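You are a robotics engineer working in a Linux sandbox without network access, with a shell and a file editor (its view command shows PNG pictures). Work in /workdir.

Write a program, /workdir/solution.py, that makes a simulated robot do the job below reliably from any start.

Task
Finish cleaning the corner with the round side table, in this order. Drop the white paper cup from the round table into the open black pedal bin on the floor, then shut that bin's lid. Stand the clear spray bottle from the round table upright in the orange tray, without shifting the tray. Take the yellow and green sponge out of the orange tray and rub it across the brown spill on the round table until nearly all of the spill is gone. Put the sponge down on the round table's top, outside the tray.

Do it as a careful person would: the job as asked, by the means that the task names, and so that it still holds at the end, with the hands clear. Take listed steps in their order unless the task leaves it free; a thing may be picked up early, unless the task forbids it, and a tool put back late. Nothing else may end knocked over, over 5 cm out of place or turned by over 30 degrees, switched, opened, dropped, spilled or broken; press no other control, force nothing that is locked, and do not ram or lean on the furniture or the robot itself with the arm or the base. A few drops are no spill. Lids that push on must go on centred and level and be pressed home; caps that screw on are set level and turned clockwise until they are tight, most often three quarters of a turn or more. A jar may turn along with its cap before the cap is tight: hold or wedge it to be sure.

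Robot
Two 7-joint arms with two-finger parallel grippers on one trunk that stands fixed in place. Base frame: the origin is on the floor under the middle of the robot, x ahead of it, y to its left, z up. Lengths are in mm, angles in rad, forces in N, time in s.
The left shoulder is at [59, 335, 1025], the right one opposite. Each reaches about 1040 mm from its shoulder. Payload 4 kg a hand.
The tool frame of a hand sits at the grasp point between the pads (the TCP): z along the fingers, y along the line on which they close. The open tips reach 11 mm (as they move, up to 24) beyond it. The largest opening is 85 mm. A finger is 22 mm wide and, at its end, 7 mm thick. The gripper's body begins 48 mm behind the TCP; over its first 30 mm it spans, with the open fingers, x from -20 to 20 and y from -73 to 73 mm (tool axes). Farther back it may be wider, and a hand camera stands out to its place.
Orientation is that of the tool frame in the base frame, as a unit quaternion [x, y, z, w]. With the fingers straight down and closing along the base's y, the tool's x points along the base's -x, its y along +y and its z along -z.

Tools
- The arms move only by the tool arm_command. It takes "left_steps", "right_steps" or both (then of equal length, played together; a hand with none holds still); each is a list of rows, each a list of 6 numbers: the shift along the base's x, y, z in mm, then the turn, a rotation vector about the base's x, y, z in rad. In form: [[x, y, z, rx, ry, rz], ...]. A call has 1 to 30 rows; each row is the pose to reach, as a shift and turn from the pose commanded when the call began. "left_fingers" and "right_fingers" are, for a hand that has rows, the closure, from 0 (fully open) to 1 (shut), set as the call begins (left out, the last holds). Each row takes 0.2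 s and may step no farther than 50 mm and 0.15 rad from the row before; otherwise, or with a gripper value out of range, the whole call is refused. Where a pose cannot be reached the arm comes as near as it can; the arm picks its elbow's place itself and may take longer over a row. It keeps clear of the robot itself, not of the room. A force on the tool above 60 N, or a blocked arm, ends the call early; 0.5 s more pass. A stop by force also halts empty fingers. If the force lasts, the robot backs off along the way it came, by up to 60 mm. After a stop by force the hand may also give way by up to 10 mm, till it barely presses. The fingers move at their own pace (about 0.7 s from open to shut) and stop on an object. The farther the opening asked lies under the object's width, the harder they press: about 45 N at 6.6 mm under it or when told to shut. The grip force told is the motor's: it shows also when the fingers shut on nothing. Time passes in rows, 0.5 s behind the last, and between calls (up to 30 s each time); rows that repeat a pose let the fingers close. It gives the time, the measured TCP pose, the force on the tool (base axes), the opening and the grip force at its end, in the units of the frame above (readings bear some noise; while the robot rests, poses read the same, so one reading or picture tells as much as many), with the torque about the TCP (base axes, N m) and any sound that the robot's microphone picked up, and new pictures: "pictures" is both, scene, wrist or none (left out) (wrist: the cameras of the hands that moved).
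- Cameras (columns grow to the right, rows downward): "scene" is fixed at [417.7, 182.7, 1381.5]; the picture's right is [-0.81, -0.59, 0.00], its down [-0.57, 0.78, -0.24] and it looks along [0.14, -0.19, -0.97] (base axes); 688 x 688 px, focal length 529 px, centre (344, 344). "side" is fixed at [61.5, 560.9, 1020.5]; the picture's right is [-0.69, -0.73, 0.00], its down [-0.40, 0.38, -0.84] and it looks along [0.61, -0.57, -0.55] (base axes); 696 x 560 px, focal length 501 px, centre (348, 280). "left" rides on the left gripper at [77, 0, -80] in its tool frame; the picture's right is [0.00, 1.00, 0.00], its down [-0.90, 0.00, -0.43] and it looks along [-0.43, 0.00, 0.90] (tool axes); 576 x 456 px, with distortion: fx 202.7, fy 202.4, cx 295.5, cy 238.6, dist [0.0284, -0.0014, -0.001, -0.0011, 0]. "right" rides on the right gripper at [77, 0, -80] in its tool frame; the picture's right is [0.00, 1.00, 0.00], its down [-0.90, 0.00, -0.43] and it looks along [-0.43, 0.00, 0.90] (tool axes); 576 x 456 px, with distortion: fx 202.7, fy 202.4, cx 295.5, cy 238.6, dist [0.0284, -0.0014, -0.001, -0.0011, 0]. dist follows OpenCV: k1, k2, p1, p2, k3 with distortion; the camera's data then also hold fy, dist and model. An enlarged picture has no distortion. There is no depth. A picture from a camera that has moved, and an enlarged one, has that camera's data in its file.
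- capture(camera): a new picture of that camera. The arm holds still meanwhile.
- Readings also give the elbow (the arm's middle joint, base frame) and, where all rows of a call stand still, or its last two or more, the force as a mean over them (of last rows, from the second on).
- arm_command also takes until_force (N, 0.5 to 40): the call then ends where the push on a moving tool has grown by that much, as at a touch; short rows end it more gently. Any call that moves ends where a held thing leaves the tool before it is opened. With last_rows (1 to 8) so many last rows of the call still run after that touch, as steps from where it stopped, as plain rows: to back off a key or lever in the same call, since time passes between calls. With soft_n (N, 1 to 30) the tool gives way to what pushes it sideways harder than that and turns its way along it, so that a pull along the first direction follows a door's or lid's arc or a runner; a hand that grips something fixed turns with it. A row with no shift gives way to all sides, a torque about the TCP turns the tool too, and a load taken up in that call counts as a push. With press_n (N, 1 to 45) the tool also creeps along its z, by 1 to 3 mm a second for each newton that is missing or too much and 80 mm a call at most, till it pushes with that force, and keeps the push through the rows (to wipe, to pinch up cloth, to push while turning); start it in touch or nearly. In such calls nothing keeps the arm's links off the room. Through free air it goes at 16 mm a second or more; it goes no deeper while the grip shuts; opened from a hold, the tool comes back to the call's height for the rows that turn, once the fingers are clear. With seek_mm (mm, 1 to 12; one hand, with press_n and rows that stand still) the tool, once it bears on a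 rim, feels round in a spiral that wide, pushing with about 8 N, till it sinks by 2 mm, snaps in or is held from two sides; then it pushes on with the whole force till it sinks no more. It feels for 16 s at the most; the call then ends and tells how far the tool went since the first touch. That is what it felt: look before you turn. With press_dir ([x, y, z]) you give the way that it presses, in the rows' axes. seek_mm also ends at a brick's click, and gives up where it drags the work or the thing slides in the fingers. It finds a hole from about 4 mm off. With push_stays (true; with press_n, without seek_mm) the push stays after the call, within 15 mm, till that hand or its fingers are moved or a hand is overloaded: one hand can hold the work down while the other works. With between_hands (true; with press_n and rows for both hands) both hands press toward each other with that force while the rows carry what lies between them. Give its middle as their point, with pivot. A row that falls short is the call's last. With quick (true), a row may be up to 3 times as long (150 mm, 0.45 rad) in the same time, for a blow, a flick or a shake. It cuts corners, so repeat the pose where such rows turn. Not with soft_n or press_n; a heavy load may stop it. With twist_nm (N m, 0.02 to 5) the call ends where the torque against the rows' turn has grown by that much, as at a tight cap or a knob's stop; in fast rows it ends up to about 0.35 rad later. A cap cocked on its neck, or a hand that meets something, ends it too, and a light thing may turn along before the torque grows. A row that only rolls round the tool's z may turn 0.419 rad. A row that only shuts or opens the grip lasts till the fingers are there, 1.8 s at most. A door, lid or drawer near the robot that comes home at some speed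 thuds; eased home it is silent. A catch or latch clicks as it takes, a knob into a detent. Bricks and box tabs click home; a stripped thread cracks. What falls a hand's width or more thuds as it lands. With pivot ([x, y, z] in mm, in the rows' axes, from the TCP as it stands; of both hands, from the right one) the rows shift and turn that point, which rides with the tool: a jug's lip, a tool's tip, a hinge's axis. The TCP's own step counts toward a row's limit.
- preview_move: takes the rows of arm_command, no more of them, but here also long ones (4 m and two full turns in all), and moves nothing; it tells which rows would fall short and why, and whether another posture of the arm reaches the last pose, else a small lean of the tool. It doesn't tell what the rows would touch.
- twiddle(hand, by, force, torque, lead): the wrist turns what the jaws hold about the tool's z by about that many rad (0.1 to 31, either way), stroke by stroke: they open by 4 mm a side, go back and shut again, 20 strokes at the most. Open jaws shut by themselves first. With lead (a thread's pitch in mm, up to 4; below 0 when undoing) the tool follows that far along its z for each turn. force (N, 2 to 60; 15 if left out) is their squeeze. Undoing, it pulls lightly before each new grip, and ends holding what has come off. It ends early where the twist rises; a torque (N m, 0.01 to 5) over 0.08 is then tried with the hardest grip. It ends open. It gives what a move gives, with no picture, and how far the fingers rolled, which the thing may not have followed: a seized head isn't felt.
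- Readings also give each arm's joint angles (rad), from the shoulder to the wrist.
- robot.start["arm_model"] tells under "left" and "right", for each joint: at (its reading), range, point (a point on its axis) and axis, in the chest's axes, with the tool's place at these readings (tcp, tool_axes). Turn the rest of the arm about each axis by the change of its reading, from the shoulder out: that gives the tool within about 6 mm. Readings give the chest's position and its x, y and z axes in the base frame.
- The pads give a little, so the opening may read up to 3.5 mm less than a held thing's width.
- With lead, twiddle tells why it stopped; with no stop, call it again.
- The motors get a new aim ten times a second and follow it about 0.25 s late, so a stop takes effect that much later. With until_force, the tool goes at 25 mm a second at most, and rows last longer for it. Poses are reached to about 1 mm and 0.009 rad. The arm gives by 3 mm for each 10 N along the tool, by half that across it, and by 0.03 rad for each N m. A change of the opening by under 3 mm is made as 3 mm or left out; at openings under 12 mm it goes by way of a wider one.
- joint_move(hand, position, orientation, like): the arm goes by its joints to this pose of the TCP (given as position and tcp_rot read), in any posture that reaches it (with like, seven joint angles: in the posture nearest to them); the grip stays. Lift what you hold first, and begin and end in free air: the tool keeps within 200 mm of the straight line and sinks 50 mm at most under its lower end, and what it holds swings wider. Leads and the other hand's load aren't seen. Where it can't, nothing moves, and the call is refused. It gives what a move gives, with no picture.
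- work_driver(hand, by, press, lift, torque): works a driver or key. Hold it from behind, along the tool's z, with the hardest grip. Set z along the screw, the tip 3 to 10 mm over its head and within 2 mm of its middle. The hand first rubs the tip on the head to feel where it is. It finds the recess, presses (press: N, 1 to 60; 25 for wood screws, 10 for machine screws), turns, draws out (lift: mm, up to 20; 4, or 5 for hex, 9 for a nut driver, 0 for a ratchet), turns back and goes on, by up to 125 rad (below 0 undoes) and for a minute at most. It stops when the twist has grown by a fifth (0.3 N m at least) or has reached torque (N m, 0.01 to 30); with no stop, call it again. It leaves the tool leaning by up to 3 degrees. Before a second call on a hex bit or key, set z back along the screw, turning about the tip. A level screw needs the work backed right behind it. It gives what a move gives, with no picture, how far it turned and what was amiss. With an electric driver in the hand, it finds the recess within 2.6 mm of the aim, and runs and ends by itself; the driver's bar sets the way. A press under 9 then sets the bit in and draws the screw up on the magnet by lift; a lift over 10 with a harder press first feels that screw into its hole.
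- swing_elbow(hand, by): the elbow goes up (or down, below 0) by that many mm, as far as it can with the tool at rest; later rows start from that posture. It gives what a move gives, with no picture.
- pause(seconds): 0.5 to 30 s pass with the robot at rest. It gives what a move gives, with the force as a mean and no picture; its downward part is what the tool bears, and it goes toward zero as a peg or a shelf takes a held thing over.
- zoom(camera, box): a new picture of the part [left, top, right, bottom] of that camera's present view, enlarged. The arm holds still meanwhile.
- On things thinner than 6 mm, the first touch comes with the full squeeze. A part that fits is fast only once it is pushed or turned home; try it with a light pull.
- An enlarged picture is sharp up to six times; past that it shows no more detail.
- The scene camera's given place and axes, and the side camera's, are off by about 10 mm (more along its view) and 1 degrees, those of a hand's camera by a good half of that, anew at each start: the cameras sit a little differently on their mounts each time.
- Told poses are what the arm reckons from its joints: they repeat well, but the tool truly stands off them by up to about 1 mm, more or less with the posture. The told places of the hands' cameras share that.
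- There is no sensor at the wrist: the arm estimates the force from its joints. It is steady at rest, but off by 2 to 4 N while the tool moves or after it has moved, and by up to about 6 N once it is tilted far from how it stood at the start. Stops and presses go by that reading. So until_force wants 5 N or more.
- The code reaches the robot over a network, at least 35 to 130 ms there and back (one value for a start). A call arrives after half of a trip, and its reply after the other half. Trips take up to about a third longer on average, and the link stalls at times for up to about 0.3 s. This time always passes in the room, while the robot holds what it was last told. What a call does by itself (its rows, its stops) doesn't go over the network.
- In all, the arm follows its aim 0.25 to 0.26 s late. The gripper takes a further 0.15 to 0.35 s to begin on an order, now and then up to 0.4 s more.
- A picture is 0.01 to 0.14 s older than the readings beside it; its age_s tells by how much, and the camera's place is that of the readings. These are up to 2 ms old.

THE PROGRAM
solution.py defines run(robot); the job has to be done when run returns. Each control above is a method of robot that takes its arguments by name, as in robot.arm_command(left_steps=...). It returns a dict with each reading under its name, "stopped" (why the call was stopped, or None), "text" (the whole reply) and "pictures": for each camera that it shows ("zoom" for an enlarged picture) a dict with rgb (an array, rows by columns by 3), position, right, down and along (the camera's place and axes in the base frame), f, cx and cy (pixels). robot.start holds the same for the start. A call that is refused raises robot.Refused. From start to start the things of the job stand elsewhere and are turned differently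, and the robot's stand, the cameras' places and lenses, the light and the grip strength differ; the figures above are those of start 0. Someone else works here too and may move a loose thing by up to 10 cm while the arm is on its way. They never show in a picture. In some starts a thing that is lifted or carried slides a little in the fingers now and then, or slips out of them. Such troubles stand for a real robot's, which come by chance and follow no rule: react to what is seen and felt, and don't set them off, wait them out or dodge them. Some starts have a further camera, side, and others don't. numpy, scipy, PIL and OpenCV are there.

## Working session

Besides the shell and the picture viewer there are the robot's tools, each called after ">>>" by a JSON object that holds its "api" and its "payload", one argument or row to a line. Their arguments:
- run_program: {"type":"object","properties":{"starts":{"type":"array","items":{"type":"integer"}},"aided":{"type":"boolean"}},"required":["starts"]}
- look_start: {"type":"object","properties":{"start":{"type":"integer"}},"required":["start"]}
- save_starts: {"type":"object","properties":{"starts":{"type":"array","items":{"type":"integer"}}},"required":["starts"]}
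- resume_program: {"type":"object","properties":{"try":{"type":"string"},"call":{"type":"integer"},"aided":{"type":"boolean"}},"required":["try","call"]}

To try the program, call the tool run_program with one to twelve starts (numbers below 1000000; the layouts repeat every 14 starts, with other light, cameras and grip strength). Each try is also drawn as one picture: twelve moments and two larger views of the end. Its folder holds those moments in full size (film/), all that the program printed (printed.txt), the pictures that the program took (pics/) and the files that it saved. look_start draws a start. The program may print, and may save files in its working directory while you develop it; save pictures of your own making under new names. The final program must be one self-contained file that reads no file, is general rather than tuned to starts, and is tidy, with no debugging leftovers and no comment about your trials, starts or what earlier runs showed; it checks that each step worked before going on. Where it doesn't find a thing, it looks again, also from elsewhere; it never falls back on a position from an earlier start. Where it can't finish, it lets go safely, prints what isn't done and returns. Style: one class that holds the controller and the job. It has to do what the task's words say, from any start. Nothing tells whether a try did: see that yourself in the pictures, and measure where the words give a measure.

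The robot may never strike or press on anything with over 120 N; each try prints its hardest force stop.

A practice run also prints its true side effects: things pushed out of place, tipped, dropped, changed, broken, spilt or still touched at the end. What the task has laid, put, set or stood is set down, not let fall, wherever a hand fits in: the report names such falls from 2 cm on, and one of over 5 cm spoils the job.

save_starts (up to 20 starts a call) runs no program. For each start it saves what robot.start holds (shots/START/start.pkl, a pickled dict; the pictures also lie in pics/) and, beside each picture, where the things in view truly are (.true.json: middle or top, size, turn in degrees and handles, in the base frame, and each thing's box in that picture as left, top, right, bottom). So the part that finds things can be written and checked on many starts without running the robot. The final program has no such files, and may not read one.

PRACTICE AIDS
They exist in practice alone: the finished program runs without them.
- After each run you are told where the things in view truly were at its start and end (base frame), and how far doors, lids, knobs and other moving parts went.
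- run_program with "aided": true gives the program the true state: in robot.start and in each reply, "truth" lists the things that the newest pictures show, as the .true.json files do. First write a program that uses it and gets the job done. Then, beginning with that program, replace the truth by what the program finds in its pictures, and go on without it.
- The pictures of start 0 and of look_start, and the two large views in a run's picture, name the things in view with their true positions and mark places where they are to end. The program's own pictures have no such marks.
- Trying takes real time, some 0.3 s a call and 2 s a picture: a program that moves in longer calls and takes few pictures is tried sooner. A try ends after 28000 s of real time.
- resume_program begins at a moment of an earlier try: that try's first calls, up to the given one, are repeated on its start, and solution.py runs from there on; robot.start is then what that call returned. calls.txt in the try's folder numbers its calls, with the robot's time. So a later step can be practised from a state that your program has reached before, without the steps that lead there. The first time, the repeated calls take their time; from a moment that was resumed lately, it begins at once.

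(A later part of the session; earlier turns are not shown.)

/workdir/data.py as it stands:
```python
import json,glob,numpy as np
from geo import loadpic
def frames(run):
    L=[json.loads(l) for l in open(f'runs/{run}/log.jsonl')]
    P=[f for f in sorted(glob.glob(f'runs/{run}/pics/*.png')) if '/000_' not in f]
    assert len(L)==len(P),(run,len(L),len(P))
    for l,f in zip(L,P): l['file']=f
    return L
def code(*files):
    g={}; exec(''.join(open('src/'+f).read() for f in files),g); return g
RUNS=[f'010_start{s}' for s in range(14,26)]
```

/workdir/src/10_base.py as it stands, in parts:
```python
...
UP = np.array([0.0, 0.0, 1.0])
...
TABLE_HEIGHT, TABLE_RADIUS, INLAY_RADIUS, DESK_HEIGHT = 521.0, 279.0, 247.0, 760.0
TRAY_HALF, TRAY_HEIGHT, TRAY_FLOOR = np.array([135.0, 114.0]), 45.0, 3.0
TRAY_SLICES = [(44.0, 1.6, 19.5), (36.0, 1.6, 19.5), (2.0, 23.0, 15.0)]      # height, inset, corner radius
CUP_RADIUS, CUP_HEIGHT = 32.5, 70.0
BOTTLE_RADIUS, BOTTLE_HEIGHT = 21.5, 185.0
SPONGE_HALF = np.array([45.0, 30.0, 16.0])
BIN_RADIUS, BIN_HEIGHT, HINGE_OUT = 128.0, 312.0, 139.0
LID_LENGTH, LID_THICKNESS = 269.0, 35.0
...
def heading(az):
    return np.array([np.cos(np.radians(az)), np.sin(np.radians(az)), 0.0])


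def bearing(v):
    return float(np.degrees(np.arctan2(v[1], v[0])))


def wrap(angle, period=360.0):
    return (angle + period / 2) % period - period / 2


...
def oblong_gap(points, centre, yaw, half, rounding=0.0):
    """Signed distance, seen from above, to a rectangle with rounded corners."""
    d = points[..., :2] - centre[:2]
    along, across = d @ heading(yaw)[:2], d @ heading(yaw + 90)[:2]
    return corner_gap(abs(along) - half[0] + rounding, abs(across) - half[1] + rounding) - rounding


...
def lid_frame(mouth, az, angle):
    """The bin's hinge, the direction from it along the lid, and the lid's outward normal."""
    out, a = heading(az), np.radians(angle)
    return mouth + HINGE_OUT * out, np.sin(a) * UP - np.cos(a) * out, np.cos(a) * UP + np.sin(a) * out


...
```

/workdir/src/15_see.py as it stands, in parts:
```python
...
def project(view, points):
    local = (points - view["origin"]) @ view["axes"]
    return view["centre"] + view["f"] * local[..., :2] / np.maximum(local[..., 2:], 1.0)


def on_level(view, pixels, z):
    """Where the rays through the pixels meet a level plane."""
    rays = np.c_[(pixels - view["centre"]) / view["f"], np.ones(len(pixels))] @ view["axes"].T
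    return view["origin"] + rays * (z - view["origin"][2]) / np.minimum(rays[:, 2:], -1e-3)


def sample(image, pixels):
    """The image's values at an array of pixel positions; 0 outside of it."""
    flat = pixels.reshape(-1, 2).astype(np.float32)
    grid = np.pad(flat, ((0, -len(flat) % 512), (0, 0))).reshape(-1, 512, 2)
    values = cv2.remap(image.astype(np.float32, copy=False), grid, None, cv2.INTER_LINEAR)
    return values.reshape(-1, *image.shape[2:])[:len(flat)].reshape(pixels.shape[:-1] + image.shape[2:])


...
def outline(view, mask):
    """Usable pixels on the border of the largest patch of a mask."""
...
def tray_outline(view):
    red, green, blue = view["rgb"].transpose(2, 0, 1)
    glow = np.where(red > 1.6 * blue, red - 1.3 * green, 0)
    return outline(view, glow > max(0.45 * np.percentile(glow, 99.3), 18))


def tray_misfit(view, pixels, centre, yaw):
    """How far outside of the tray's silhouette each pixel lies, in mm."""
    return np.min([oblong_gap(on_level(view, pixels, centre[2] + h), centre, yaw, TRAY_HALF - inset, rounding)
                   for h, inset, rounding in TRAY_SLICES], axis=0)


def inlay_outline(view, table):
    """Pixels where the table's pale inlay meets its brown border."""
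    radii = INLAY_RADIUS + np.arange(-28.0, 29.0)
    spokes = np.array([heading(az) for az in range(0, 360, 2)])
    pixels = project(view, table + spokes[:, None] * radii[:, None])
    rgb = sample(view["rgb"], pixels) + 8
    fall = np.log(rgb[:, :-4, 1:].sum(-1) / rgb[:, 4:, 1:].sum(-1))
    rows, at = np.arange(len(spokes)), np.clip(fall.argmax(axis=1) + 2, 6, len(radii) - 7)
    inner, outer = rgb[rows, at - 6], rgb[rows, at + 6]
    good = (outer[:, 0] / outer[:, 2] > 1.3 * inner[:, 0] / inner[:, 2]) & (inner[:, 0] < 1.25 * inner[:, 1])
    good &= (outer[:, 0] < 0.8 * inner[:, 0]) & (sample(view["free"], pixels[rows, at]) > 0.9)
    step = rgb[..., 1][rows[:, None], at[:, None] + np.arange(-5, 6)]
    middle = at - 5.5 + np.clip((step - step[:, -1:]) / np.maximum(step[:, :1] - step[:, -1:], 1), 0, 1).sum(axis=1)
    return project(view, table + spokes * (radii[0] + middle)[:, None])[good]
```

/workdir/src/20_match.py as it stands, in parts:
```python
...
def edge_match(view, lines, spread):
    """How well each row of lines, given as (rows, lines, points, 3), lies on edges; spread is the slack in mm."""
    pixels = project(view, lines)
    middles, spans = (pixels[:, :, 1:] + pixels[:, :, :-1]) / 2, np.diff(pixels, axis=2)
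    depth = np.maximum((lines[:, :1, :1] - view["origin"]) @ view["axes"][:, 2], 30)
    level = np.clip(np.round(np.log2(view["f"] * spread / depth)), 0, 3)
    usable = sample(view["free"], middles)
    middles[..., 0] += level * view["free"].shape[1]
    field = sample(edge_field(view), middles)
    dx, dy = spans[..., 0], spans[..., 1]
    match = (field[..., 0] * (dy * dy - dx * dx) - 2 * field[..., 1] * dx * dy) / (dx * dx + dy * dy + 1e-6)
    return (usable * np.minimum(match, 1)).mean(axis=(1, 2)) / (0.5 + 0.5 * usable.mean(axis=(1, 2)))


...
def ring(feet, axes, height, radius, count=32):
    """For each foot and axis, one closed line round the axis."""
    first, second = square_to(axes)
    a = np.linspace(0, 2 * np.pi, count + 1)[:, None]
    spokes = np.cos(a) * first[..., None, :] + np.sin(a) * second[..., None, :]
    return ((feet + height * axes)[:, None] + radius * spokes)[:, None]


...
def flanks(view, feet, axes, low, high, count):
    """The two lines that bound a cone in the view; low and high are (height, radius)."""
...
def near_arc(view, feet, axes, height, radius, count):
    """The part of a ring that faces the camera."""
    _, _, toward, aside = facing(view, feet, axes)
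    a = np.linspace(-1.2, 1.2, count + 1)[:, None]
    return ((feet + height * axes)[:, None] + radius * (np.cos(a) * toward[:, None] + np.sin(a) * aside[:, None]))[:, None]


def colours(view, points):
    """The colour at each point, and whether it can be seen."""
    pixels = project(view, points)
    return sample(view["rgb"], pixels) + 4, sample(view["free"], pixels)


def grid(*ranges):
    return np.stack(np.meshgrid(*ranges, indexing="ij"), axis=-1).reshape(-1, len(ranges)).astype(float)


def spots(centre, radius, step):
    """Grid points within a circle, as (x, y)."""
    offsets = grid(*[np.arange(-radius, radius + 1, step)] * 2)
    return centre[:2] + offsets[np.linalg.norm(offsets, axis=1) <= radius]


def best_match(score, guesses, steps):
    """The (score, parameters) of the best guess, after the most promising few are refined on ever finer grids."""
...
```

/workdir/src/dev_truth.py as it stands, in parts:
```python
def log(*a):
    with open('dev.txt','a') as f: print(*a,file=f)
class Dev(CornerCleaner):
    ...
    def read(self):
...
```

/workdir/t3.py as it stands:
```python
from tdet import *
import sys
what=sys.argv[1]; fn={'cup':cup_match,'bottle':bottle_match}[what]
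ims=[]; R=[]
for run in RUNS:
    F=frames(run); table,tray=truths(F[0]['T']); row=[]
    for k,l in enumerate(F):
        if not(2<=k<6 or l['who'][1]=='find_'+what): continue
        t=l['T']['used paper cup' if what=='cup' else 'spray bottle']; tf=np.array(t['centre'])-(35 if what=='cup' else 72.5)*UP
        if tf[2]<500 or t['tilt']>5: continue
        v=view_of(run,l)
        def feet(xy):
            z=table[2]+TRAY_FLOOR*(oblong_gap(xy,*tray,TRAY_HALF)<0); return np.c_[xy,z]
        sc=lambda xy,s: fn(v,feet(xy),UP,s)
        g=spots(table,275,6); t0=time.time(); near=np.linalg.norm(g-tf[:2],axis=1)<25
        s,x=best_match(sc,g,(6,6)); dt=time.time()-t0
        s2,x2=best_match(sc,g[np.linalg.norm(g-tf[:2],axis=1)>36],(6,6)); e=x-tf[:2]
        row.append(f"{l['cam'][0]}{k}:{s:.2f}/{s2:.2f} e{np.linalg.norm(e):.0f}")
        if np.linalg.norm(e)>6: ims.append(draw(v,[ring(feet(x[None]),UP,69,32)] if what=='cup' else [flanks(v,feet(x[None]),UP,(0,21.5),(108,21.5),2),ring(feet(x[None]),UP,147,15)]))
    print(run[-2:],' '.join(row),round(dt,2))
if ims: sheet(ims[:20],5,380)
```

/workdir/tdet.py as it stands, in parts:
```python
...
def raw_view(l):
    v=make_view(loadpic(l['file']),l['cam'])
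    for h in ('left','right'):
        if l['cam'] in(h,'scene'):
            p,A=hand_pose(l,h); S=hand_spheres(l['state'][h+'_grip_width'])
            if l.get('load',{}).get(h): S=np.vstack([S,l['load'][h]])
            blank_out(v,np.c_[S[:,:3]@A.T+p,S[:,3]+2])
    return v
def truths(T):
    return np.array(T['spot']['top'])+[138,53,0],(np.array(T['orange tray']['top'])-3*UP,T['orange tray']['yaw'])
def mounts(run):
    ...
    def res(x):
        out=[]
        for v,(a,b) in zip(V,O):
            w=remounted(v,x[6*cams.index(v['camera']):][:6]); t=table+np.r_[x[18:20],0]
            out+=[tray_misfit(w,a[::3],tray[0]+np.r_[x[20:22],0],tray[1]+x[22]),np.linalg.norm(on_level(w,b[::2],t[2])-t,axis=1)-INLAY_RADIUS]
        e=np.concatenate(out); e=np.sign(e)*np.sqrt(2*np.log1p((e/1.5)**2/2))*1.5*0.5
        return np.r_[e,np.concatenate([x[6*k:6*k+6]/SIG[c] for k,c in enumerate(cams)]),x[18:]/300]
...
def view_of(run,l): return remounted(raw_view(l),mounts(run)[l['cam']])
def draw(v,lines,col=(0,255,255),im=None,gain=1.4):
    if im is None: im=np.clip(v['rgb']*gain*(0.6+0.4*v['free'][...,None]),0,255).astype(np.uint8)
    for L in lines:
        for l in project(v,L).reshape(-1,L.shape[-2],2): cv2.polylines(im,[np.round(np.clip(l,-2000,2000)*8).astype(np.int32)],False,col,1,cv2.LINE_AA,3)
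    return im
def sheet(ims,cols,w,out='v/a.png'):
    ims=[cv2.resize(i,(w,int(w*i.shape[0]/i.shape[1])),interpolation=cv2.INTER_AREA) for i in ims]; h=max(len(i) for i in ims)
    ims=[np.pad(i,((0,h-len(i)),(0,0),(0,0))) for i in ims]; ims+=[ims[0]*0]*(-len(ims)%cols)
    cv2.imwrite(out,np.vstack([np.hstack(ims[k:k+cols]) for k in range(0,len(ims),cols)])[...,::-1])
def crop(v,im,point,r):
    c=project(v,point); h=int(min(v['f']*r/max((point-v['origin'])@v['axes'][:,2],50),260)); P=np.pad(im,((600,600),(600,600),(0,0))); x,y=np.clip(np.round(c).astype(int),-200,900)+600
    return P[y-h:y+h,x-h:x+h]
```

```bash
cd /workdir; python3 - <<'E'
s=open('src/20_match.py').read()
a=s.index('def colours'); b=s.index('def grid')
s=s[:a]+'''def share(view, points, colour):
    """For each row of points, the part of those in sight that have a colour."""
    pixels = project(view, points).reshape(len(points), -1, 2)
    usable = sample(view["free"], pixels)
    return (colour(*np.moveaxis(sample(view["rgb"], pixels) + 4, -1, 0)) * usable).sum(axis=1) / (usable.sum(axis=1) + 0.3)


'''+s[b:]
s=s.replace("(0.5 + 0.5 * usable.mean(axis=(1, 2)))","(0.25 + 0.75 * usable.mean(axis=(1, 2)))")
open('src/20_match.py','w').write(s)
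E
cat > src/22_things.py <<'E'


def is_tan(red, green, blue):
    return (red > 1.05 * green) & (red < 1.7 * green) & (blue < 0.85 * green)


def is_brown(red, green, blue):
    return (red > 1.25 * green) & (red > 1.5 * blue) & (red < 3 * green)


def is_pale(red, green, blue):
    return (green > 55) & (abs(red - green) < 0.2 * green) & (abs(blue - green) < 0.16 * green)


def is_black(red, green, blue):
    return np.maximum(red, green) < 30


def table_match(view, places, spread):
    """The top's brown border."""
    tops = np.c_[places, np.full(len(places), TABLE_HEIGHT)]
    edges = sum(edge_match(view, ring(tops, UP, 0, radius, 64), spread) for radius in (INLAY_RADIUS, TABLE_RADIUS))
    return (edges + share(view, ring(tops, UP, 0, (INLAY_RADIUS + TABLE_RADIUS) / 2, 64), is_brown)) / 3


def desk_match(view, table, lines, spread):
    """The desk top's front edge; lines are rows of (distance from the table's middle, direction)."""
    away = heading(lines[:, 1])
    middles = np.r_[table[:2], DESK_HEIGHT] + lines[:, :1] * away
    points = middles[:, None] + np.linspace(-280, 280, 29)[:, None] * np.cross(UP, away)[:, None]
    return edge_match(view, points[:, None], spread)


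def mouth_match(view, places, spread):
    """The bin's black, round top."""
    mouths = np.c_[places, np.full(len(places), BIN_HEIGHT)]
    inside = np.concatenate([ring(mouths, UP, 0, radius, 12) for radius in (60, 115)], axis=1)
    return 0.6 * edge_match(view, ring(mouths, UP, 0, BIN_RADIUS, 48), spread) + 0.4 * share(view, inside, is_black)


def lid_match(view, bins, spread):
    """The raised black lid; bins are rows of (x, y, direction of the hinge, lid angle)."""
    hinges, along, normals = lid_frame(np.c_[bins[:, :2], np.full(len(bins), BIN_HEIGHT)], bins[:, 2], bins[:, 3:])
    middles = hinges + HINGE_OUT * along
    inside = np.concatenate([ring(middles, normals, 8, radius, 12) for radius in (60, 115)], axis=1)
    return 0.6 * edge_match(view, ring(middles, normals, 6, BIN_RADIUS, 48), spread) + 0.4 * share(view, inside, is_black)


def cup_match(view, feet, axes, spread):
    """The round rim and the tan inside."""
    rim = edge_match(view, ring(feet, axes, CUP_HEIGHT - 1, CUP_RADIUS - 1), spread)
    return 0.7 * rim + 0.3 * share(view, ring(feet, axes, CUP_HEIGHT - 1, CUP_RADIUS - 7, 16), is_tan)


def bottle_match(view, feet, axes, spread):
    """The body's flanks and foot, the liquid's level, the collar and the pale head; flanks that run on count against it."""
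    body, radius = ((4, BOTTLE_RADIUS), (108, BOTTLE_RADIUS)), BOTTLE_RADIUS
    parts = [(0.28, flanks(view, feet, axes, *body, 12)), (0.14, near_arc(view, feet, axes, 1, radius - 1, 8)),
             (0.12, ring(feet, axes, 87, radius - 1.5, 16)), (0.1, flanks(view, feet, axes, (131, 15), (147, 15), 3)),
             (0.08, near_arc(view, feet, axes, 131, 15, 8)), (0.08, near_arc(view, feet, axes, 147, 14.5, 8))]
    edges = sum(weight * edge_match(view, lines, spread) for weight, lines in parts)
    running_on = edge_match(view, flanks(view, feet, axes, (-70, radius), (-25, radius), 4), spread)
    head = feet[:, None] + np.arange(135.0, 175, 6)[:, None] * axes[..., None, :]
    return edges - 0.1 * np.maximum(running_on, 0) + 0.2 * share(view, head, is_pale)
E
python3 - <<'E'
s=open('/workdir/src/10_base.py').read()
s=s.replace('''    return np.array([np.cos(np.radians(az)), np.sin(np.radians(az)), 0.0])''','''    az = np.radians(az)
    return np.stack([np.cos(az), np.sin(az), np.zeros_like(az)], axis=-1)''')
open('/workdir/src/10_base.py','w').write(s)
E
python3 t3.py cup; python3 t3.py bottle
cat > t6.py <<'E'
from tdet import *
ims=[]
for run in RUNS:
    F=frames(run); table,tray=truths(F[0]['T']); T=F[0]['T']; mouth=np.r_[T['inner pail']['centre'][:2],312.]
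    row=[]
    for l in F[:6]:
        v=raw_view(l); s,x=best_match(lambda p,s:table_match(v,p,s),spots(tray[0],230,12),(12,12)); row.append(f"{s:.2f} e{np.linalg.norm(x-table[:2]):.0f}")
    V=[view_of(run,l) for l in F[:6]]; V5=V[:1]+V[2:]
    t0=time.time()
    s,x=best_match(lambda p,s:np.mean([desk_match(v,table,p,s) for v in V[1:]],0),grid(np.arange(-200,400,8),np.arange(-100,101,2)),(8,2))
    s1,m=best_match(lambda p,s:np.mean([mouth_match(v,p,s) for v in V5],0),spots(table,900,16),(16,16))
    g=spots(table,900,16); s1b,_=best_match(lambda p,s:np.mean([mouth_match(v,p,s) for v in V5],0),g[np.linalg.norm(g-m,axis=1)>100],(16,16))
    s2,b=best_match(lambda p,s:np.mean([lid_match(v,p,s)+mouth_match(v,p[:,:2],s) for v in V5],0)/2,grid(m[:1],m[1:],np.arange(0,360,4),np.arange(80,111,4)),(10,10,4,4))
    print(run[-2:],'table',' '.join(row),'desk',round(s,2),x.round(1),'mouth',round(s1,2),round(s1b,2),(m-mouth[:2]).round(1),'lid',round(s2,2),(b-np.r_[mouth[:2],0,0]).round(1),round(time.time()-t0,1))
E
python3 t6.py
```

```text
14 l2:0.97/0.58 e1 l3:0.97/0.56 e1 r4:0.98/0.56 e2 r5:0.98/0.57 e1 s6:0.99/0.63 e1 r7:0.97/0.55 e0 r8:0.96/0.51 e0 r9:0.95/0.60 e1 r10:0.86/0.53 e0 0.06
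15 l2:0.98/0.60 e1 l3:0.98/0.63 e2 r4:0.98/0.57 e3 r5:0.98/0.61 e2 s6:0.99/0.84 e3 r7:0.98/0.59 e3 r8:0.97/0.59 e3 r9:0.95/0.53 e3 r10:0.71/0.40 e3 0.06
16 l2:0.98/0.61 e2 l3:0.97/0.57 e2 r4:0.98/0.59 e1 r5:0.98/0.59 e1 s6:0.99/0.68 e1 r7:0.98/0.48 e1 r8:0.98/0.57 e1 r9:0.96/0.45 e2 r10:0.83/0.35 e1 0.06
17 l2:0.97/0.68 e3 l3:0.96/0.60 e1 r4:0.98/0.65 e1 r5:0.98/0.58 e0 s6:0.99/0.79 e1 r7:0.98/0.59 e1 r8:0.97/0.49 e1 r9:0.96/0.55 e1 r10:0.82/0.42 e1 0.06
18 l2:0.98/0.63 e3 l3:0.98/0.61 e3 r4:0.98/0.57 e3 r5:0.98/0.58 e2 s6:0.99/0.68 e3 r7:0.98/0.59 e4 r8:0.97/0.51 e5 r9:0.96/0.61 e4 r10:0.89/0.51 e4 0.06
19 l2:0.97/0.67 e1 l3:0.97/0.58 e1 r4:0.98/0.59 e1 r5:0.98/0.58 e1 s6:0.99/0.57 e1 r7:0.98/0.58 e2 r8:0.96/0.44 e3 r9:0.98/0.49 e2 r10:0.97/0.48 e3 r11:0.97/0.46 e2 r12:0.75/0.43 e2 0.07
20 l2:0.98/0.76 e1 l3:0.98/0.65 e2 r4:0.98/0.59 e3 r5:0.98/0.62 e2 s6:0.99/0.83 e3 r7:0.98/0.60 e4 r8:0.97/0.58 e3 r9:0.97/0.54 e3 r10:0.90/0.55 e3 0.06
21 l2:0.98/0.71 e0 l3:0.98/0.59 e1 r4:0.98/0.58 e2 r5:0.99/0.58 e0 s6:0.98/0.70 e1 r7:0.98/0.56 e1 r8:0.97/0.53 e1 r9:0.97/0.56 e1 r10:0.91/0.45 e1 0.06
22 l2:0.98/0.61 e3 l3:0.97/0.59 e2 r4:0.98/0.59 e1 r5:0.99/0.59 e2 s6:0.99/0.66 e1 r7:0.98/0.60 e0 r8:0.98/0.57 e1 r9:0.97/0.54 e0 r10:0.84/0.45 e1 s11:0.98/0.67 e1 r12:0.98/0.60 e1 r13:0.96/0.56 e1 r14:0.96/0.57 e1 r15:0.87/0.44 e1 0.06
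23 l2:0.98/0.73 e4 l3:0.99/0.66 e4 r4:0.98/0.58 e2 r5:0.98/0.59 e4 s6:0.99/0.76 e4 r7:0.97/0.53 e2 r8:0.96/0.51 e2 r9:0.95/0.51 e3 r10:0.90/0.52 e3 0.06
24 l2:0.97/0.66 e2 l3:0.97/0.64 e2 r4:0.98/0.59 e3 r5:0.97/0.61 e2 s6:0.99/0.68 e3 r7:0.98/0.55 e4 r8:0.96/0.51 e5 r9:0.96/0.52 e4 r10:0.85/0.46 e4 s11:0.98/0.65 e3 r12:0.96/0.57 e4 r13:0.95/0.54 e4 r14:0.94/0.53 e3 r15:0.86/0.41 e4 s16:0.98/0.63 e3 r17:0.96/0.56 e5 r18:0.94/0.52 e4 r19:0.95/0.59 e4 r20:0.85/0.42 e4 0.06
25 l2:0.98/0.71 e1 l3:0.98/0.59 e1 r4:0.98/0.60 e2 r5:0.98/0.59 e1 s6:0.98/0.55 e1 r7:0.97/0.58 e2 r8:0.96/0.56 e3 r9:0.95/0.61 e2 r10:0.91/0.54 e2 0.06
14 l2:0.73/0.50 e2 l3:0.72/0.47 e1 r4:0.64/0.45 e15 r5:0.70/0.58 e1 s16:0.81/0.44 e2 r17:0.72/0.36 e1 r18:0.72/0.39 e1 r19:0.66/0.43 e1 r20:0.67/0.36 e1 r22:0.70/0.42 e1 0.1
15 l2:0.75/0.48 e2 l3:0.71/0.52 e1 r4:0.64/0.44 e24 r5:0.75/0.57 e1 s16:0.78/0.46 e3 r17:0.81/0.43 e2 r18:0.78/0.46 e3 r19:0.69/0.48 e3 r20:0.66/0.45 e2 r22:0.82/0.39 e3 0.11
16 l2:0.75/0.53 e3 l3:0.71/0.52 e2 r4:0.66/0.37 e12 r5:0.75/0.42 e2 s16:0.76/0.41 e1 r17:0.81/0.34 e1 r18:0.77/0.40 e0 r19:0.72/0.46 e0 r20:0.74/0.40 e1 r22:0.76/0.42 e1 0.11
17 l2:0.73/0.52 e4 l3:0.68/0.50 e2 r4:0.63/0.44 e1 r5:0.74/0.58 e1 s16:0.83/0.39 e1 r17:0.80/0.39 e1 r18:0.73/0.45 e1 r19:0.71/0.41 e0 r20:0.73/0.40 e1 r22:0.78/0.44 e1 0.11
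18 l2:0.77/0.53 e2 l3:0.69/0.49 e0 r4:0.64/0.45 e15 r5:0.75/0.56 e2 s16:0.74/0.44 e2 r17:0.78/0.40 e5 r18:0.73/0.45 e5 r19:0.63/0.48 e5 r20:0.60/0.39 e5 r22:0.82/0.48 e5 0.11
19 l2:0.71/0.48 e1 l3:0.70/0.52 e1 r4:0.64/0.41 e25 r5:0.74/0.57 e1 s18:0.78/0.40 e0 r19:0.77/0.40 e2 r20:0.69/0.42 e2 r21:0.68/0.45 e2 r22:0.64/0.39 e2 r24:0.82/0.39 e3 0.11
20 l2:0.75/0.50 e1 l3:0.69/0.57 e1 r4:0.65/0.51 e10 r5:0.68/0.57 e2 s16:0.77/0.47 e2 r17:0.75/0.40 e3 r18:0.72/0.42 e3 r19:0.71/0.44 e3 r20:0.73/0.36 e2 r22:0.85/0.38 e3 0.1
21 l2:0.76/0.44 e1 l3:0.77/0.54 e2 r4:0.59/0.48 e18 r5:0.76/0.61 e2 s16:0.80/0.41 e2 r17:0.78/0.40 e1 r18:0.72/0.46 e1 r19:0.66/0.47 e1 r20:0.67/0.41 e1 r22:0.78/0.42 e1 0.11
22 l2:0.75/0.54 e3 l3:0.68/0.57 e1 r4:0.66/0.43 e1 r5:0.75/0.53 e1 s20:0.67/0.43 e1 r21:0.83/0.41 e0 r22:0.77/0.44 e1 r23:0.74/0.48 e2 r24:0.74/0.41 e1 r26:0.81/0.41 e1 0.1
23 l2:0.79/0.59 e5 l3:0.70/0.60 e5 r4:0.64/0.34 e22 r5:0.72/0.56 e3 s16:0.76/0.43 e3 r17:0.74/0.37 e2 r18:0.72/0.38 e2 r19:0.66/0.45 e2 r20:0.63/0.39 e2 r22:0.73/0.39 e2 0.1
24 l2:0.74/0.53 e3 l3:0.65/0.58 e1 r4:0.62/0.43 e7 r5:0.71/0.60 e3 s26:0.74/0.39 e1 r27:0.69/0.41 e6 r28:0.65/0.40 e5 r29:0.59/0.47 e4 r30:0.63/0.45 e3 r32:0.77/0.43 e6 0.11
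25 l2:0.75/0.44 e2 l3:0.76/0.56 e2 r4:0.62/0.58 e16 r5:0.71/0.60 e1 s16:0.81/0.44 e0 r17:0.75/0.36 e2 r18:0.69/0.42 e2 r19:0.63/0.45 e3 r20:0.59/0.36 e3 r22:0.80/0.37 e3 0.1
14 table 0.47 e5 0.46 e6 0.66 e9 0.69 e7 0.37 e6 0.53 e7 desk 0.55 [ 45.5 -45. ] mouth 0.87 0.5 [-1.4 -0.8] lid 0.88 [-2.  -0.8 48.  99.6] 1.3
15 table 0.50 e18 0.48 e16 0.73 e9 0.71 e8 0.43 e4 0.59 e10 desk 0.54 [ 45.7 -45.2] mouth 0.87 0.52 [-0.4  1.6] lid 0.89 [-0.8  0.6 47.6 97.8] 1.2
16 table 0.56 e3 0.51 e4 0.74 e2 0.69 e5 0.38 e13 0.54 e6 desk 0.59 [ 47.2 -45.2] mouth 0.85 0.52 [ 3.6 -2.4] lid 0.88 [ 2.6 -3.  48.  97.4] 1.2
17 table 0.72 e15 0.68 e14 0.60 e7 0.55 e11 0.41 e10 0.64 e5 desk 0.54 [ 46.4 -44.9] mouth 0.83 0.51 [ 1. -3.] lid 0.86 [ 0.6 -4.  47.8 99.4] 1.2
18 table 0.57 e10 0.53 e10 0.66 e7 0.62 e2 0.43 e3 0.69 e1 desk 0.54 [ 48.8 -45.2] mouth 0.85 0.55 [ 4.  -1.6] lid 0.87 [ 3.  -2.2 48.2 97.8] 1.3
19 table 0.75 e16 0.69 e18 0.54 e9 0.57 e4 0.43 e11 0.66 e5 desk 0.61 [ 46.  -44.6] mouth 0.87 0.54 [-1.6 -1.8] lid 0.89 [-2.  -2.9 48.4 98.8] 1.3
20 table 0.43 e17 0.41 e19 0.71 e12 0.69 e9 0.34 e5 0.53 e8 desk 0.61 [ 46.8 -45.1] mouth 0.87 0.52 [0.  1.8] lid 0.9 [-0.6  0.9 47.8 98.2] 1.2
21 table 0.73 e35 0.65 e35 0.62 e13 0.61 e5 0.50 e10 0.71 e11 desk 0.54 [ 45.7 -45.2] mouth 0.85 0.54 [1.6 0.6] lid 0.89 [ 1.1 -1.4 48.  99. ] 1.2
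22 table 0.52 e10 0.49 e9 0.73 e6 0.71 e8 0.44 e7 0.73 e7 desk 0.57 [ 45.7 -44.6] mouth 0.86 0.53 [-2.2 -1.6] lid 0.88 [-3.8 -3.1 48.2 97.8] 1.1
23 table 0.58 e7 0.54 e3 0.53 e4 0.57 e6 0.41 e7 0.61 e8 desk 0.6 [ 46.7 -44.7] mouth 0.86 0.52 [-1.2 -6.4] lid 0.88 [-1.8 -6.4 48.8 97.6] 1.2
24 table 0.78 e15 0.68 e12 0.69 e4 0.63 e10 0.42 e11 0.70 e3 desk 0.53 [ 48.  -45.2] mouth 0.82 0.55 [3.2 0.8] lid 0.86 [ 3.2  0.3 48.  97.2] 1.2
25 table 0.72 e4 0.58 e4 0.61 e6 0.66 e4 0.41 e2 0.58 e9 desk 0.55 [ 45.5 -44.9] mouth 0.89 0.54 [ 0.  -0.8] lid 0.91 [-3.  -1.7 47.8 99.2] 1.1
```

```bash
cd /workdir; cat > t7.py <<'E'
from tdet import *
ims=[]
for run in RUNS:
    F=frames(run); T=F[0]['T']; mouth=np.r_[T['inner pail']['centre'][:2],312.]
    L=[l for l in F if l['who'][0]=='cup_in_bin'][:1]+[l for l in F if l['who'][:2]==['find_bin','shut_the_lid']][:1]+[l for l in F if l['who'][:2]==['find_bin','ease_lid_down']][:1]
    if len(L)<3: continue
    for l in L:
        v=view_of(run,l); im=np.clip(255*(v['rgb']/255)**0.55,0,255).astype(np.uint8)
        ims.append(cv2.resize(crop(v,draw(v,[ring(mouth[None],UP,-260,95)],im=im),mouth-100*UP,200),(200,200),interpolation=cv2.INTER_CUBIC))
    print(run,L[-1]['T']['used paper cup'],mouth)
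sheet(ims,9,200)
E
python3 t7.py; grep -h "heard" runs/010_start1[4-6]/dev.txt | cut -c1-60,150-300
```

```text
010_start14 {'name': 'used paper cup', 'centre': [523.0, 267.0, 79.0], 'size': [65.0, 62.0, 70.0], 'yaw': 14.0, 'tilt': 83, 'foot_top_z': [31.0, 127.0]} [536. 225. 312.]
010_start15 {'name': 'used paper cup', 'centre': [552.0, 265.0, 79.0], 'size': [65.0, 62.0, 70.0], 'yaw': -8.0, 'tilt': 83, 'foot_top_z': [31.0, 127.0]} [536. 225. 312.]
010_start16 {'name': 'used paper cup', 'centre': [586.0, 279.0, 88.0], 'size': [65.0, 62.0, 70.0], 'yaw': -23.0, 'tilt': 0, 'foot_top_z': [53.0, 123.0]} [571. 260. 312.]
010_start17 {'name': 'used paper cup', 'centre': [529.0, 269.0, 79.0], 'size': [65.0, 62.0, 70.0], 'yaw': 59.0, 'tilt': 83, 'foot_top_z': [35.0, 124.0]} [571. 260. 312.]
010_start18 {'name': 'used paper cup', 'centre': [609.0, 181.0, 79.0], 'size': [65.0, 62.0, 70.0], 'yaw': -3.0, 'tilt': 83, 'foot_top_z': [31.0, 127.0]} [607. 225. 312.]
010_start19 {'name': 'used paper cup', 'centre': [459.0, 188.0, 79.0], 'size': [65.0, 62.0, 70.0], 'yaw': -88.0, 'tilt': 83, 'foot_top_z': [44.0, 114.0]} [501. 190. 312.]
010_start20 {'name': 'used paper cup', 'centre': [457.0, 258.0, 79.0], 'size': [65.0, 62.0, 70.0], 'yaw': 91.0, 'tilt': 83, 'foot_top_z': [31.0, 127.0]} [501. 260. 312.]
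010_start21 {'name': 'used paper cup', 'centre': [543.0, 112.0, 79.0], 'size': [65.0, 62.0, 70.0], 'yaw': -176.0, 'tilt': 83, 'foot_top_z': [31.0, 127.0]} [536. 154. 312.]
010_start23 {'name': 'used paper cup', 'centre': [529.0, 183.0, 80.0], 'size': [65.0, 62.0, 70.0], 'yaw': -177.0, 'tilt': 82, 'foot_top_z': [39.0, 120.0]} [536. 225. 312.]
010_start24 {'name': 'used paper cup', 'centre': [461.0, 245.0, 79.0], 'size': [65.0, 62.0, 70.0], 'yaw': -65.0, 'tilt': 82, 'foot_top_z': [31.0, 126.0]} [501. 260. 312.]
010_start25 {'name': 'used paper cup', 'centre': [530.0, 157.0, 79.0], 'size': [65.0, 62.0, 70.0], 'yaw': 42.0, 'tilt': 83, 'foot_top_z': [31.0, 127.0]} [501. 190. 312.]
r 66.2 1 grip/let_go/bin_the_cup [536 225 398] [0.85, 1.79, 
l 91.8 10 ease_lid_down/shut_the_lid/st [429 106 396] [1.17,
r 64.4 1 grip/let_go/bin_the_cup [536 225 397] [0.85, 1.79, 
l 90.8 10 ease_lid_down/shut_the_lid/st [429 106 396] [1.14,
r 74.3 1 grip/let_go/bin_the_cup [571 259 398] [1.08, 1.96, 
l 108.6 10 ease_lid_down/shut_the_lid/st [464 140 396] [1.06
```

View /workdir/v/a.png

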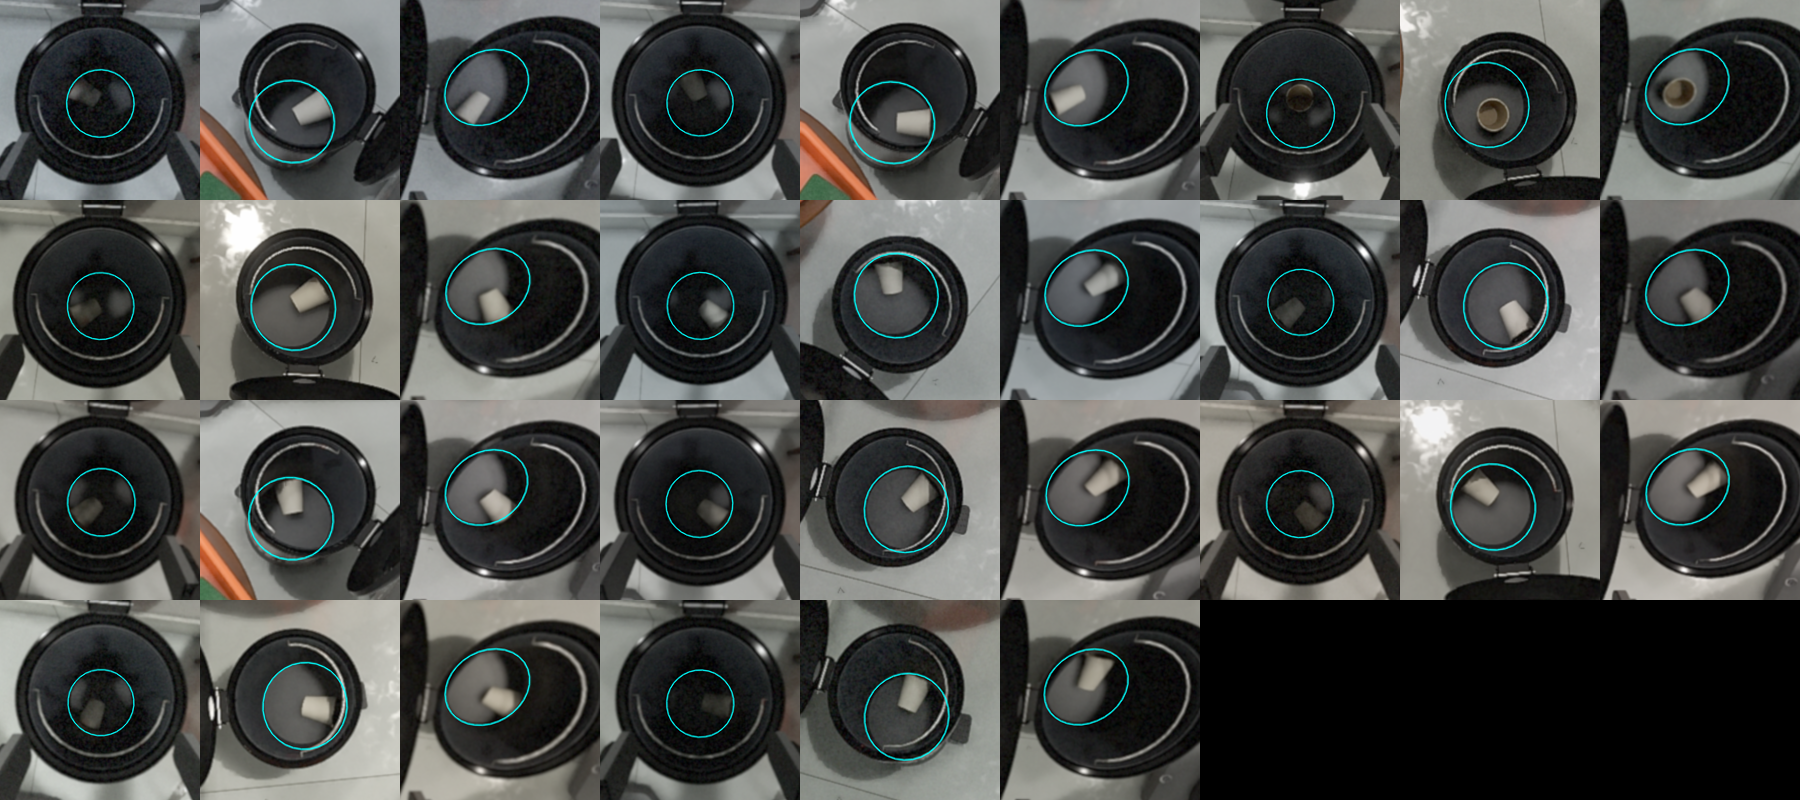

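```bash
cd /workdir; python3 - <<'E'
s=open('src/15_see.py').read()
a=s.index('def tray_misfit'); b=s.index('def inlay_outline')
s=s[:a]+'''def sponge_outline(view):
    red, green, blue = cv2.GaussianBlur(view["rgb"], (0, 0), 1.0).transpose(2, 0, 1)
    return outline(view, (green > 1.2 * red + 2) & (green > 1.1 * blue + 1) & (view["free"] > 0))


def block_misfit(view, pixels, centre, yaw, half, slices):
    """How far outside of a block's silhouette each pixel lies, in mm."""
    return np.min([oblong_gap(on_level(view, pixels, centre[2] + h), centre, yaw, half - inset, rounding)
                   for h, inset, rounding in slices], axis=0)


def fit_block(view, pixels, z, half, slices):
    """The (centre, yaw) of the block with this outline, or None if it is another shape or too little of it."""
    if len(pixels) < 40:
        return None
    points = on_level(view, pixels, z + slices[0][0])
    (x, y), _, angle = cv2.minAreaRect(points[:, :2].astype(np.float32))
    fits = [least_squares(lambda p: block_misfit(view, pixels, np.r_[p[:2], z], p[2], half, slices),
                          [x, y, yaw], loss="cauchy", f_scale=1.5) for yaw in (angle, angle + 90)]
    fit = min(fits, key=lambda fit: fit.cost)
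    centre, close = np.r_[fit.x[:2], z], abs(fit.fun) < 0.05 * half[0] + 1
    sectors = np.unique(np.arctan2(*(points[close] - centre).T[:2]) // (np.pi / 8))
    return (centre, wrap(fit.x[2], 180)) if len(sectors) >= 9 and close.mean() > 0.5 else None


'''+s[b:]
open('src/15_see.py','w').write(s)
s=open('src/10_base.py').read()
s=s.replace('''SPONGE_HALF = np.array([45.0, 30.0, 16.0])''','''SPONGE_HALF = np.array([45.0, 30.0, 16.0])
SPONGE_SLICES = [(16.0, 0.5, 7.0), (8.0, 0.0, 7.0)]''')
open('src/10_base.py','w').write(s)
s=open('tdet.py').read()
s=s.replace("tray_misfit(w,a[::3],tray[0]+np.r_[x[20:22],0],tray[1]+x[22])","block_misfit(w,a[::3],tray[0]+np.r_[x[20:22],0],tray[1]+x[22],TRAY_HALF,TRAY_SLICES)")
open('tdet.py','w').write(s)
E
cat > t8.py <<'E'
from tdet import *
ims=[]
for run in RUNS:
    F=frames(run); table,tray=truths(F[0]['T']); row=[]; row2=[]
    for k,l in enumerate(F):
        if l['who'][1]=='find_tray' or k==0:
            v=view_of(run,l); r=fit_block(v,tray_outline(v),521.,TRAY_HALF,TRAY_SLICES); row2.append(None if r is None else np.r_[(r[0]-tray[0])[:2],wrap(r[1]-tray[1],180)].round(1).tolist())
        if not(k==5 or l['who'][1]=='find_sponge'): continue
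        t=l['T']['sponge']; c=np.array(t['corners']); e=max((c[1]-c[0],c[2]-c[1]),key=lambda v:np.linalg.norm(v[:2])); tc=np.array(t['centre'])
        v=view_of(run,l); px=sponge_outline(v); r=fit_block(v,px,tc[2],SPONGE_HALF[:2],SPONGE_SLICES)
        if r is None: row.append(f"{l['cam'][0]}{k}:NONE")
        else: row.append(f"{l['cam'][0]}{k}:{np.linalg.norm(r[0]-tc):.0f}/{wrap(r[1]-bearing(e),180):.0f}")
        if r is None or np.linalg.norm(r[0]-tc)>5:
            im=draw(v,[])
            for p in px: cv2.circle(im,tuple(np.round(p).astype(int)),1,(0,255,255),-1)
            ims.append(im)
    print(run[-2:],' '.join(row),row2)
if ims: sheet(ims[:20],5,380)
E
python3 t8.py
```

```text
14 r5:2/-1 s24:1/-1 l25:1/-0 l26:1/-1 l27:1/-1 l28:1/-1 l29:1/0 r30:0/-0 r31:1/-0 r32:1/-0 r33:1/0 r36:1/-1 s37:2/-0 [[-0.6, 1.6, -0.0], None]
15 r5:2/-1 s24:2/-1 l25:3/-1 l26:3/-1 l27:3/-1 l28:2/-1 l29:2/-1 r30:2/-0 r31:2/-1 r32:2/-1 r33:3/-0 r36:3/-1 s37:3/-1 [[-0.3, 2.2, -0.2], None]
16 r5:3/0 s24:2/0 l25:2/0 l26:3/-0 l27:3/0 l28:3/0 l29:2/-0 r30:1/-1 r31:1/-1 r32:1/-1 r33:1/-1 r36:1/-0 s37:0/-0 [[0.5, -1.0, -0.2], None]
17 r5:4/-0 s24:2/1 l25:3/1 l26:3/0 l27:3/0 l28:4/1 l29:3/-0 r30:0/-0 r31:1/-0 r32:1/-0 r33:1/-0 r36:1/-0 s37:2/-0 [[0.2, -0.9, 0.2], None]
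18 r5:2/-1 s24:3/-1 l25:3/-0 l26:3/-1 l27:3/-1 l28:4/-1 l29:3/0 r30:4/-0 r31:4/-0 r32:4/0 r33:4/-1 r36:2/-0 s37:1/-1 [[3.0, 0.2, -0.3], None]
19 r5:2/0 s26:1/-0 l27:1/1 l28:2/-0 l29:3/0 l30:4/0 l31:3/0 r32:2/0 r33:2/0 r34:2/0 r35:3/0 r38:1/-0 s39:1/0 [[-0.3, 1.3, 0.4], None]
20 r5:2/0 s24:1/0 l25:2/0 l26:2/-0 l27:2/0 l28:2/0 l29:3/-0 r30:3/-0 r31:3/-0 r32:3/-0 r33:3/-0 r36:4/-1 s37:2/-1 [[1.9, 1.4, -0.2], None]
21 r5:4/-0 s24:0/-1 l25:0/0 l26:1/-0 l27:1/-0 l28:2/-0 l29:1/-1 r30:1/-1 r31:1/-0 r32:1/-1 r33:2/-1 r36:0/-1 s37:1/-1 [[-0.8, 0.2, -0.2], None]
22 r5:3/-0 s28:1/1 l29:2/1 l30:3/1 l31:3/0 l32:3/0 l33:1/-0 r34:1/-0 r35:1/-0 r36:1/-1 r37:0/0 r40:2/0 s41:1/0 [[-1.6, 0.4, 0.3], None]
23 r5:NONE s24:1/-0 l25:2/0 l26:2/-0 l27:2/0 l28:3/-0 l29:4/0 r30:3/-1 r31:3/-0 r32:3/-0 r33:3/-0 r36:2/0 s37:3/1 [[-0.1, 0.0, 0.5], None]
24 r5:2/-1 s34:2/-1 l35:2/0 l36:2/-1 l37:3/-0 l38:4/-0 l39:4/-1 r40:4/-0 r41:4/-0 r42:4/0 r43:4/0 r46:3/-1 s47:2/-1 [[2.0, 1.0, -0.2], None]
25 r5:NONE s24:1/-1 l25:1/0 l26:1/-0 l27:2/-0 l28:2/-1 l29:2/0 r30:2/0 r31:2/0 r32:3/0 r33:3/1 r36:3/0 s37:0/-0 [[-0.3, 0.8, 0.1], None]
```

```bash
cd /workdir; cat > t9.py <<'E'
from tdet import *
ims=[]
for run in RUNS:
    F=frames(run); table,tray=truths(F[0]['T']); o=np.array(F[0]['T']['spot']['top'])
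    L=[l for l in F if l['who'][0]=='find_spill']
    for l in [F[1],F[5]]+L[:1]+L[2:3]:
        v=view_of(run,l); P=grid(np.arange(-130,131,2),np.arange(-130,131,2)); P=np.c_[P+o[:2],np.full(len(P),521.)]
        rgb=sample(v['rgb'],project(v,P)).reshape(131,131,3)+2; fr=sample(v['free'],project(v,P)).reshape(131,131)
        y=np.log(rgb[...,1]/rgb[...,2]); ims.append(np.clip(rgb*1.3*(0.5+0.5*fr[...,None]),0,255).astype(np.uint8)); ims.append(cv2.applyColorMap(np.clip(y/0.8*255,0,255).astype(np.uint8),cv2.COLORMAP_JET)[...,::-1])
sheet(ims,16,120)
E
python3 t9.py; cp v/a.png v/b.png
```

```text
(no output)
```

View /workdir/v/b.png

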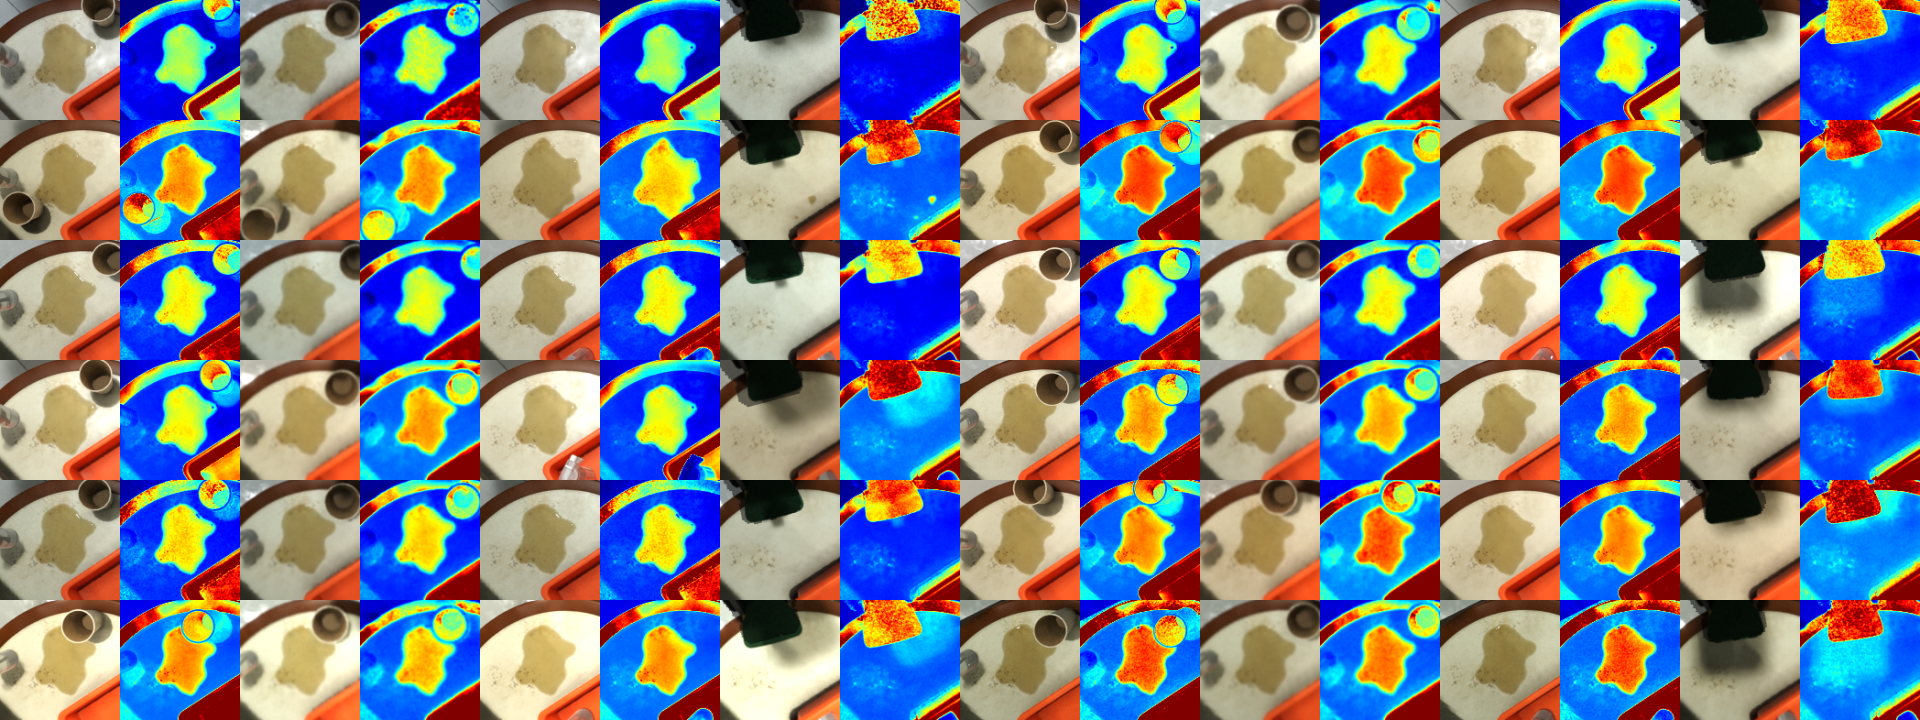

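```bash
cd /workdir; cat > t8b.py <<'E'
from tdet import *
ims=[]
for run in RUNS:
    F=frames(run); table,tray=truths(F[0]['T'])
    for k,l in enumerate(F):
        px=None
        if l['who'][1]=='find_tray':
            v=view_of(run,l); px=tray_outline(v); m=block_misfit(v,px,*tray,TRAY_HALF,TRAY_SLICES); print(run,len(px),np.mean(abs(m)<6).round(2),np.mean(m>6).round(2))
            if int(run[-2:])%2: px=None
        if k==5 and run[-2:] in('23','25'):
            v=view_of(run,l); px=sponge_outline(v)
        if px is not None:
            im=draw(v,[])
            for p in px: cv2.circle(im,tuple(np.round(p).astype(int)),1,(0,255,255),-1)
            ims.append(im)
sheet(ims,4,470)
E
python3 t8b.py
```

```text
010_start14 100 0.9 0.0
010_start15 128 0.65 0.0
010_start16 115 0.82 0.0
010_start17 114 0.81 0.0
010_start18 169 0.31 0.0
010_start19 204 0.38 0.0
010_start20 175 0.43 0.0
010_start21 101 0.89 0.0
010_start22 159 0.57 0.0
010_start23 109 0.84 0.0
010_start24 158 0.41 0.0
010_start25 172 0.43 0.0
```

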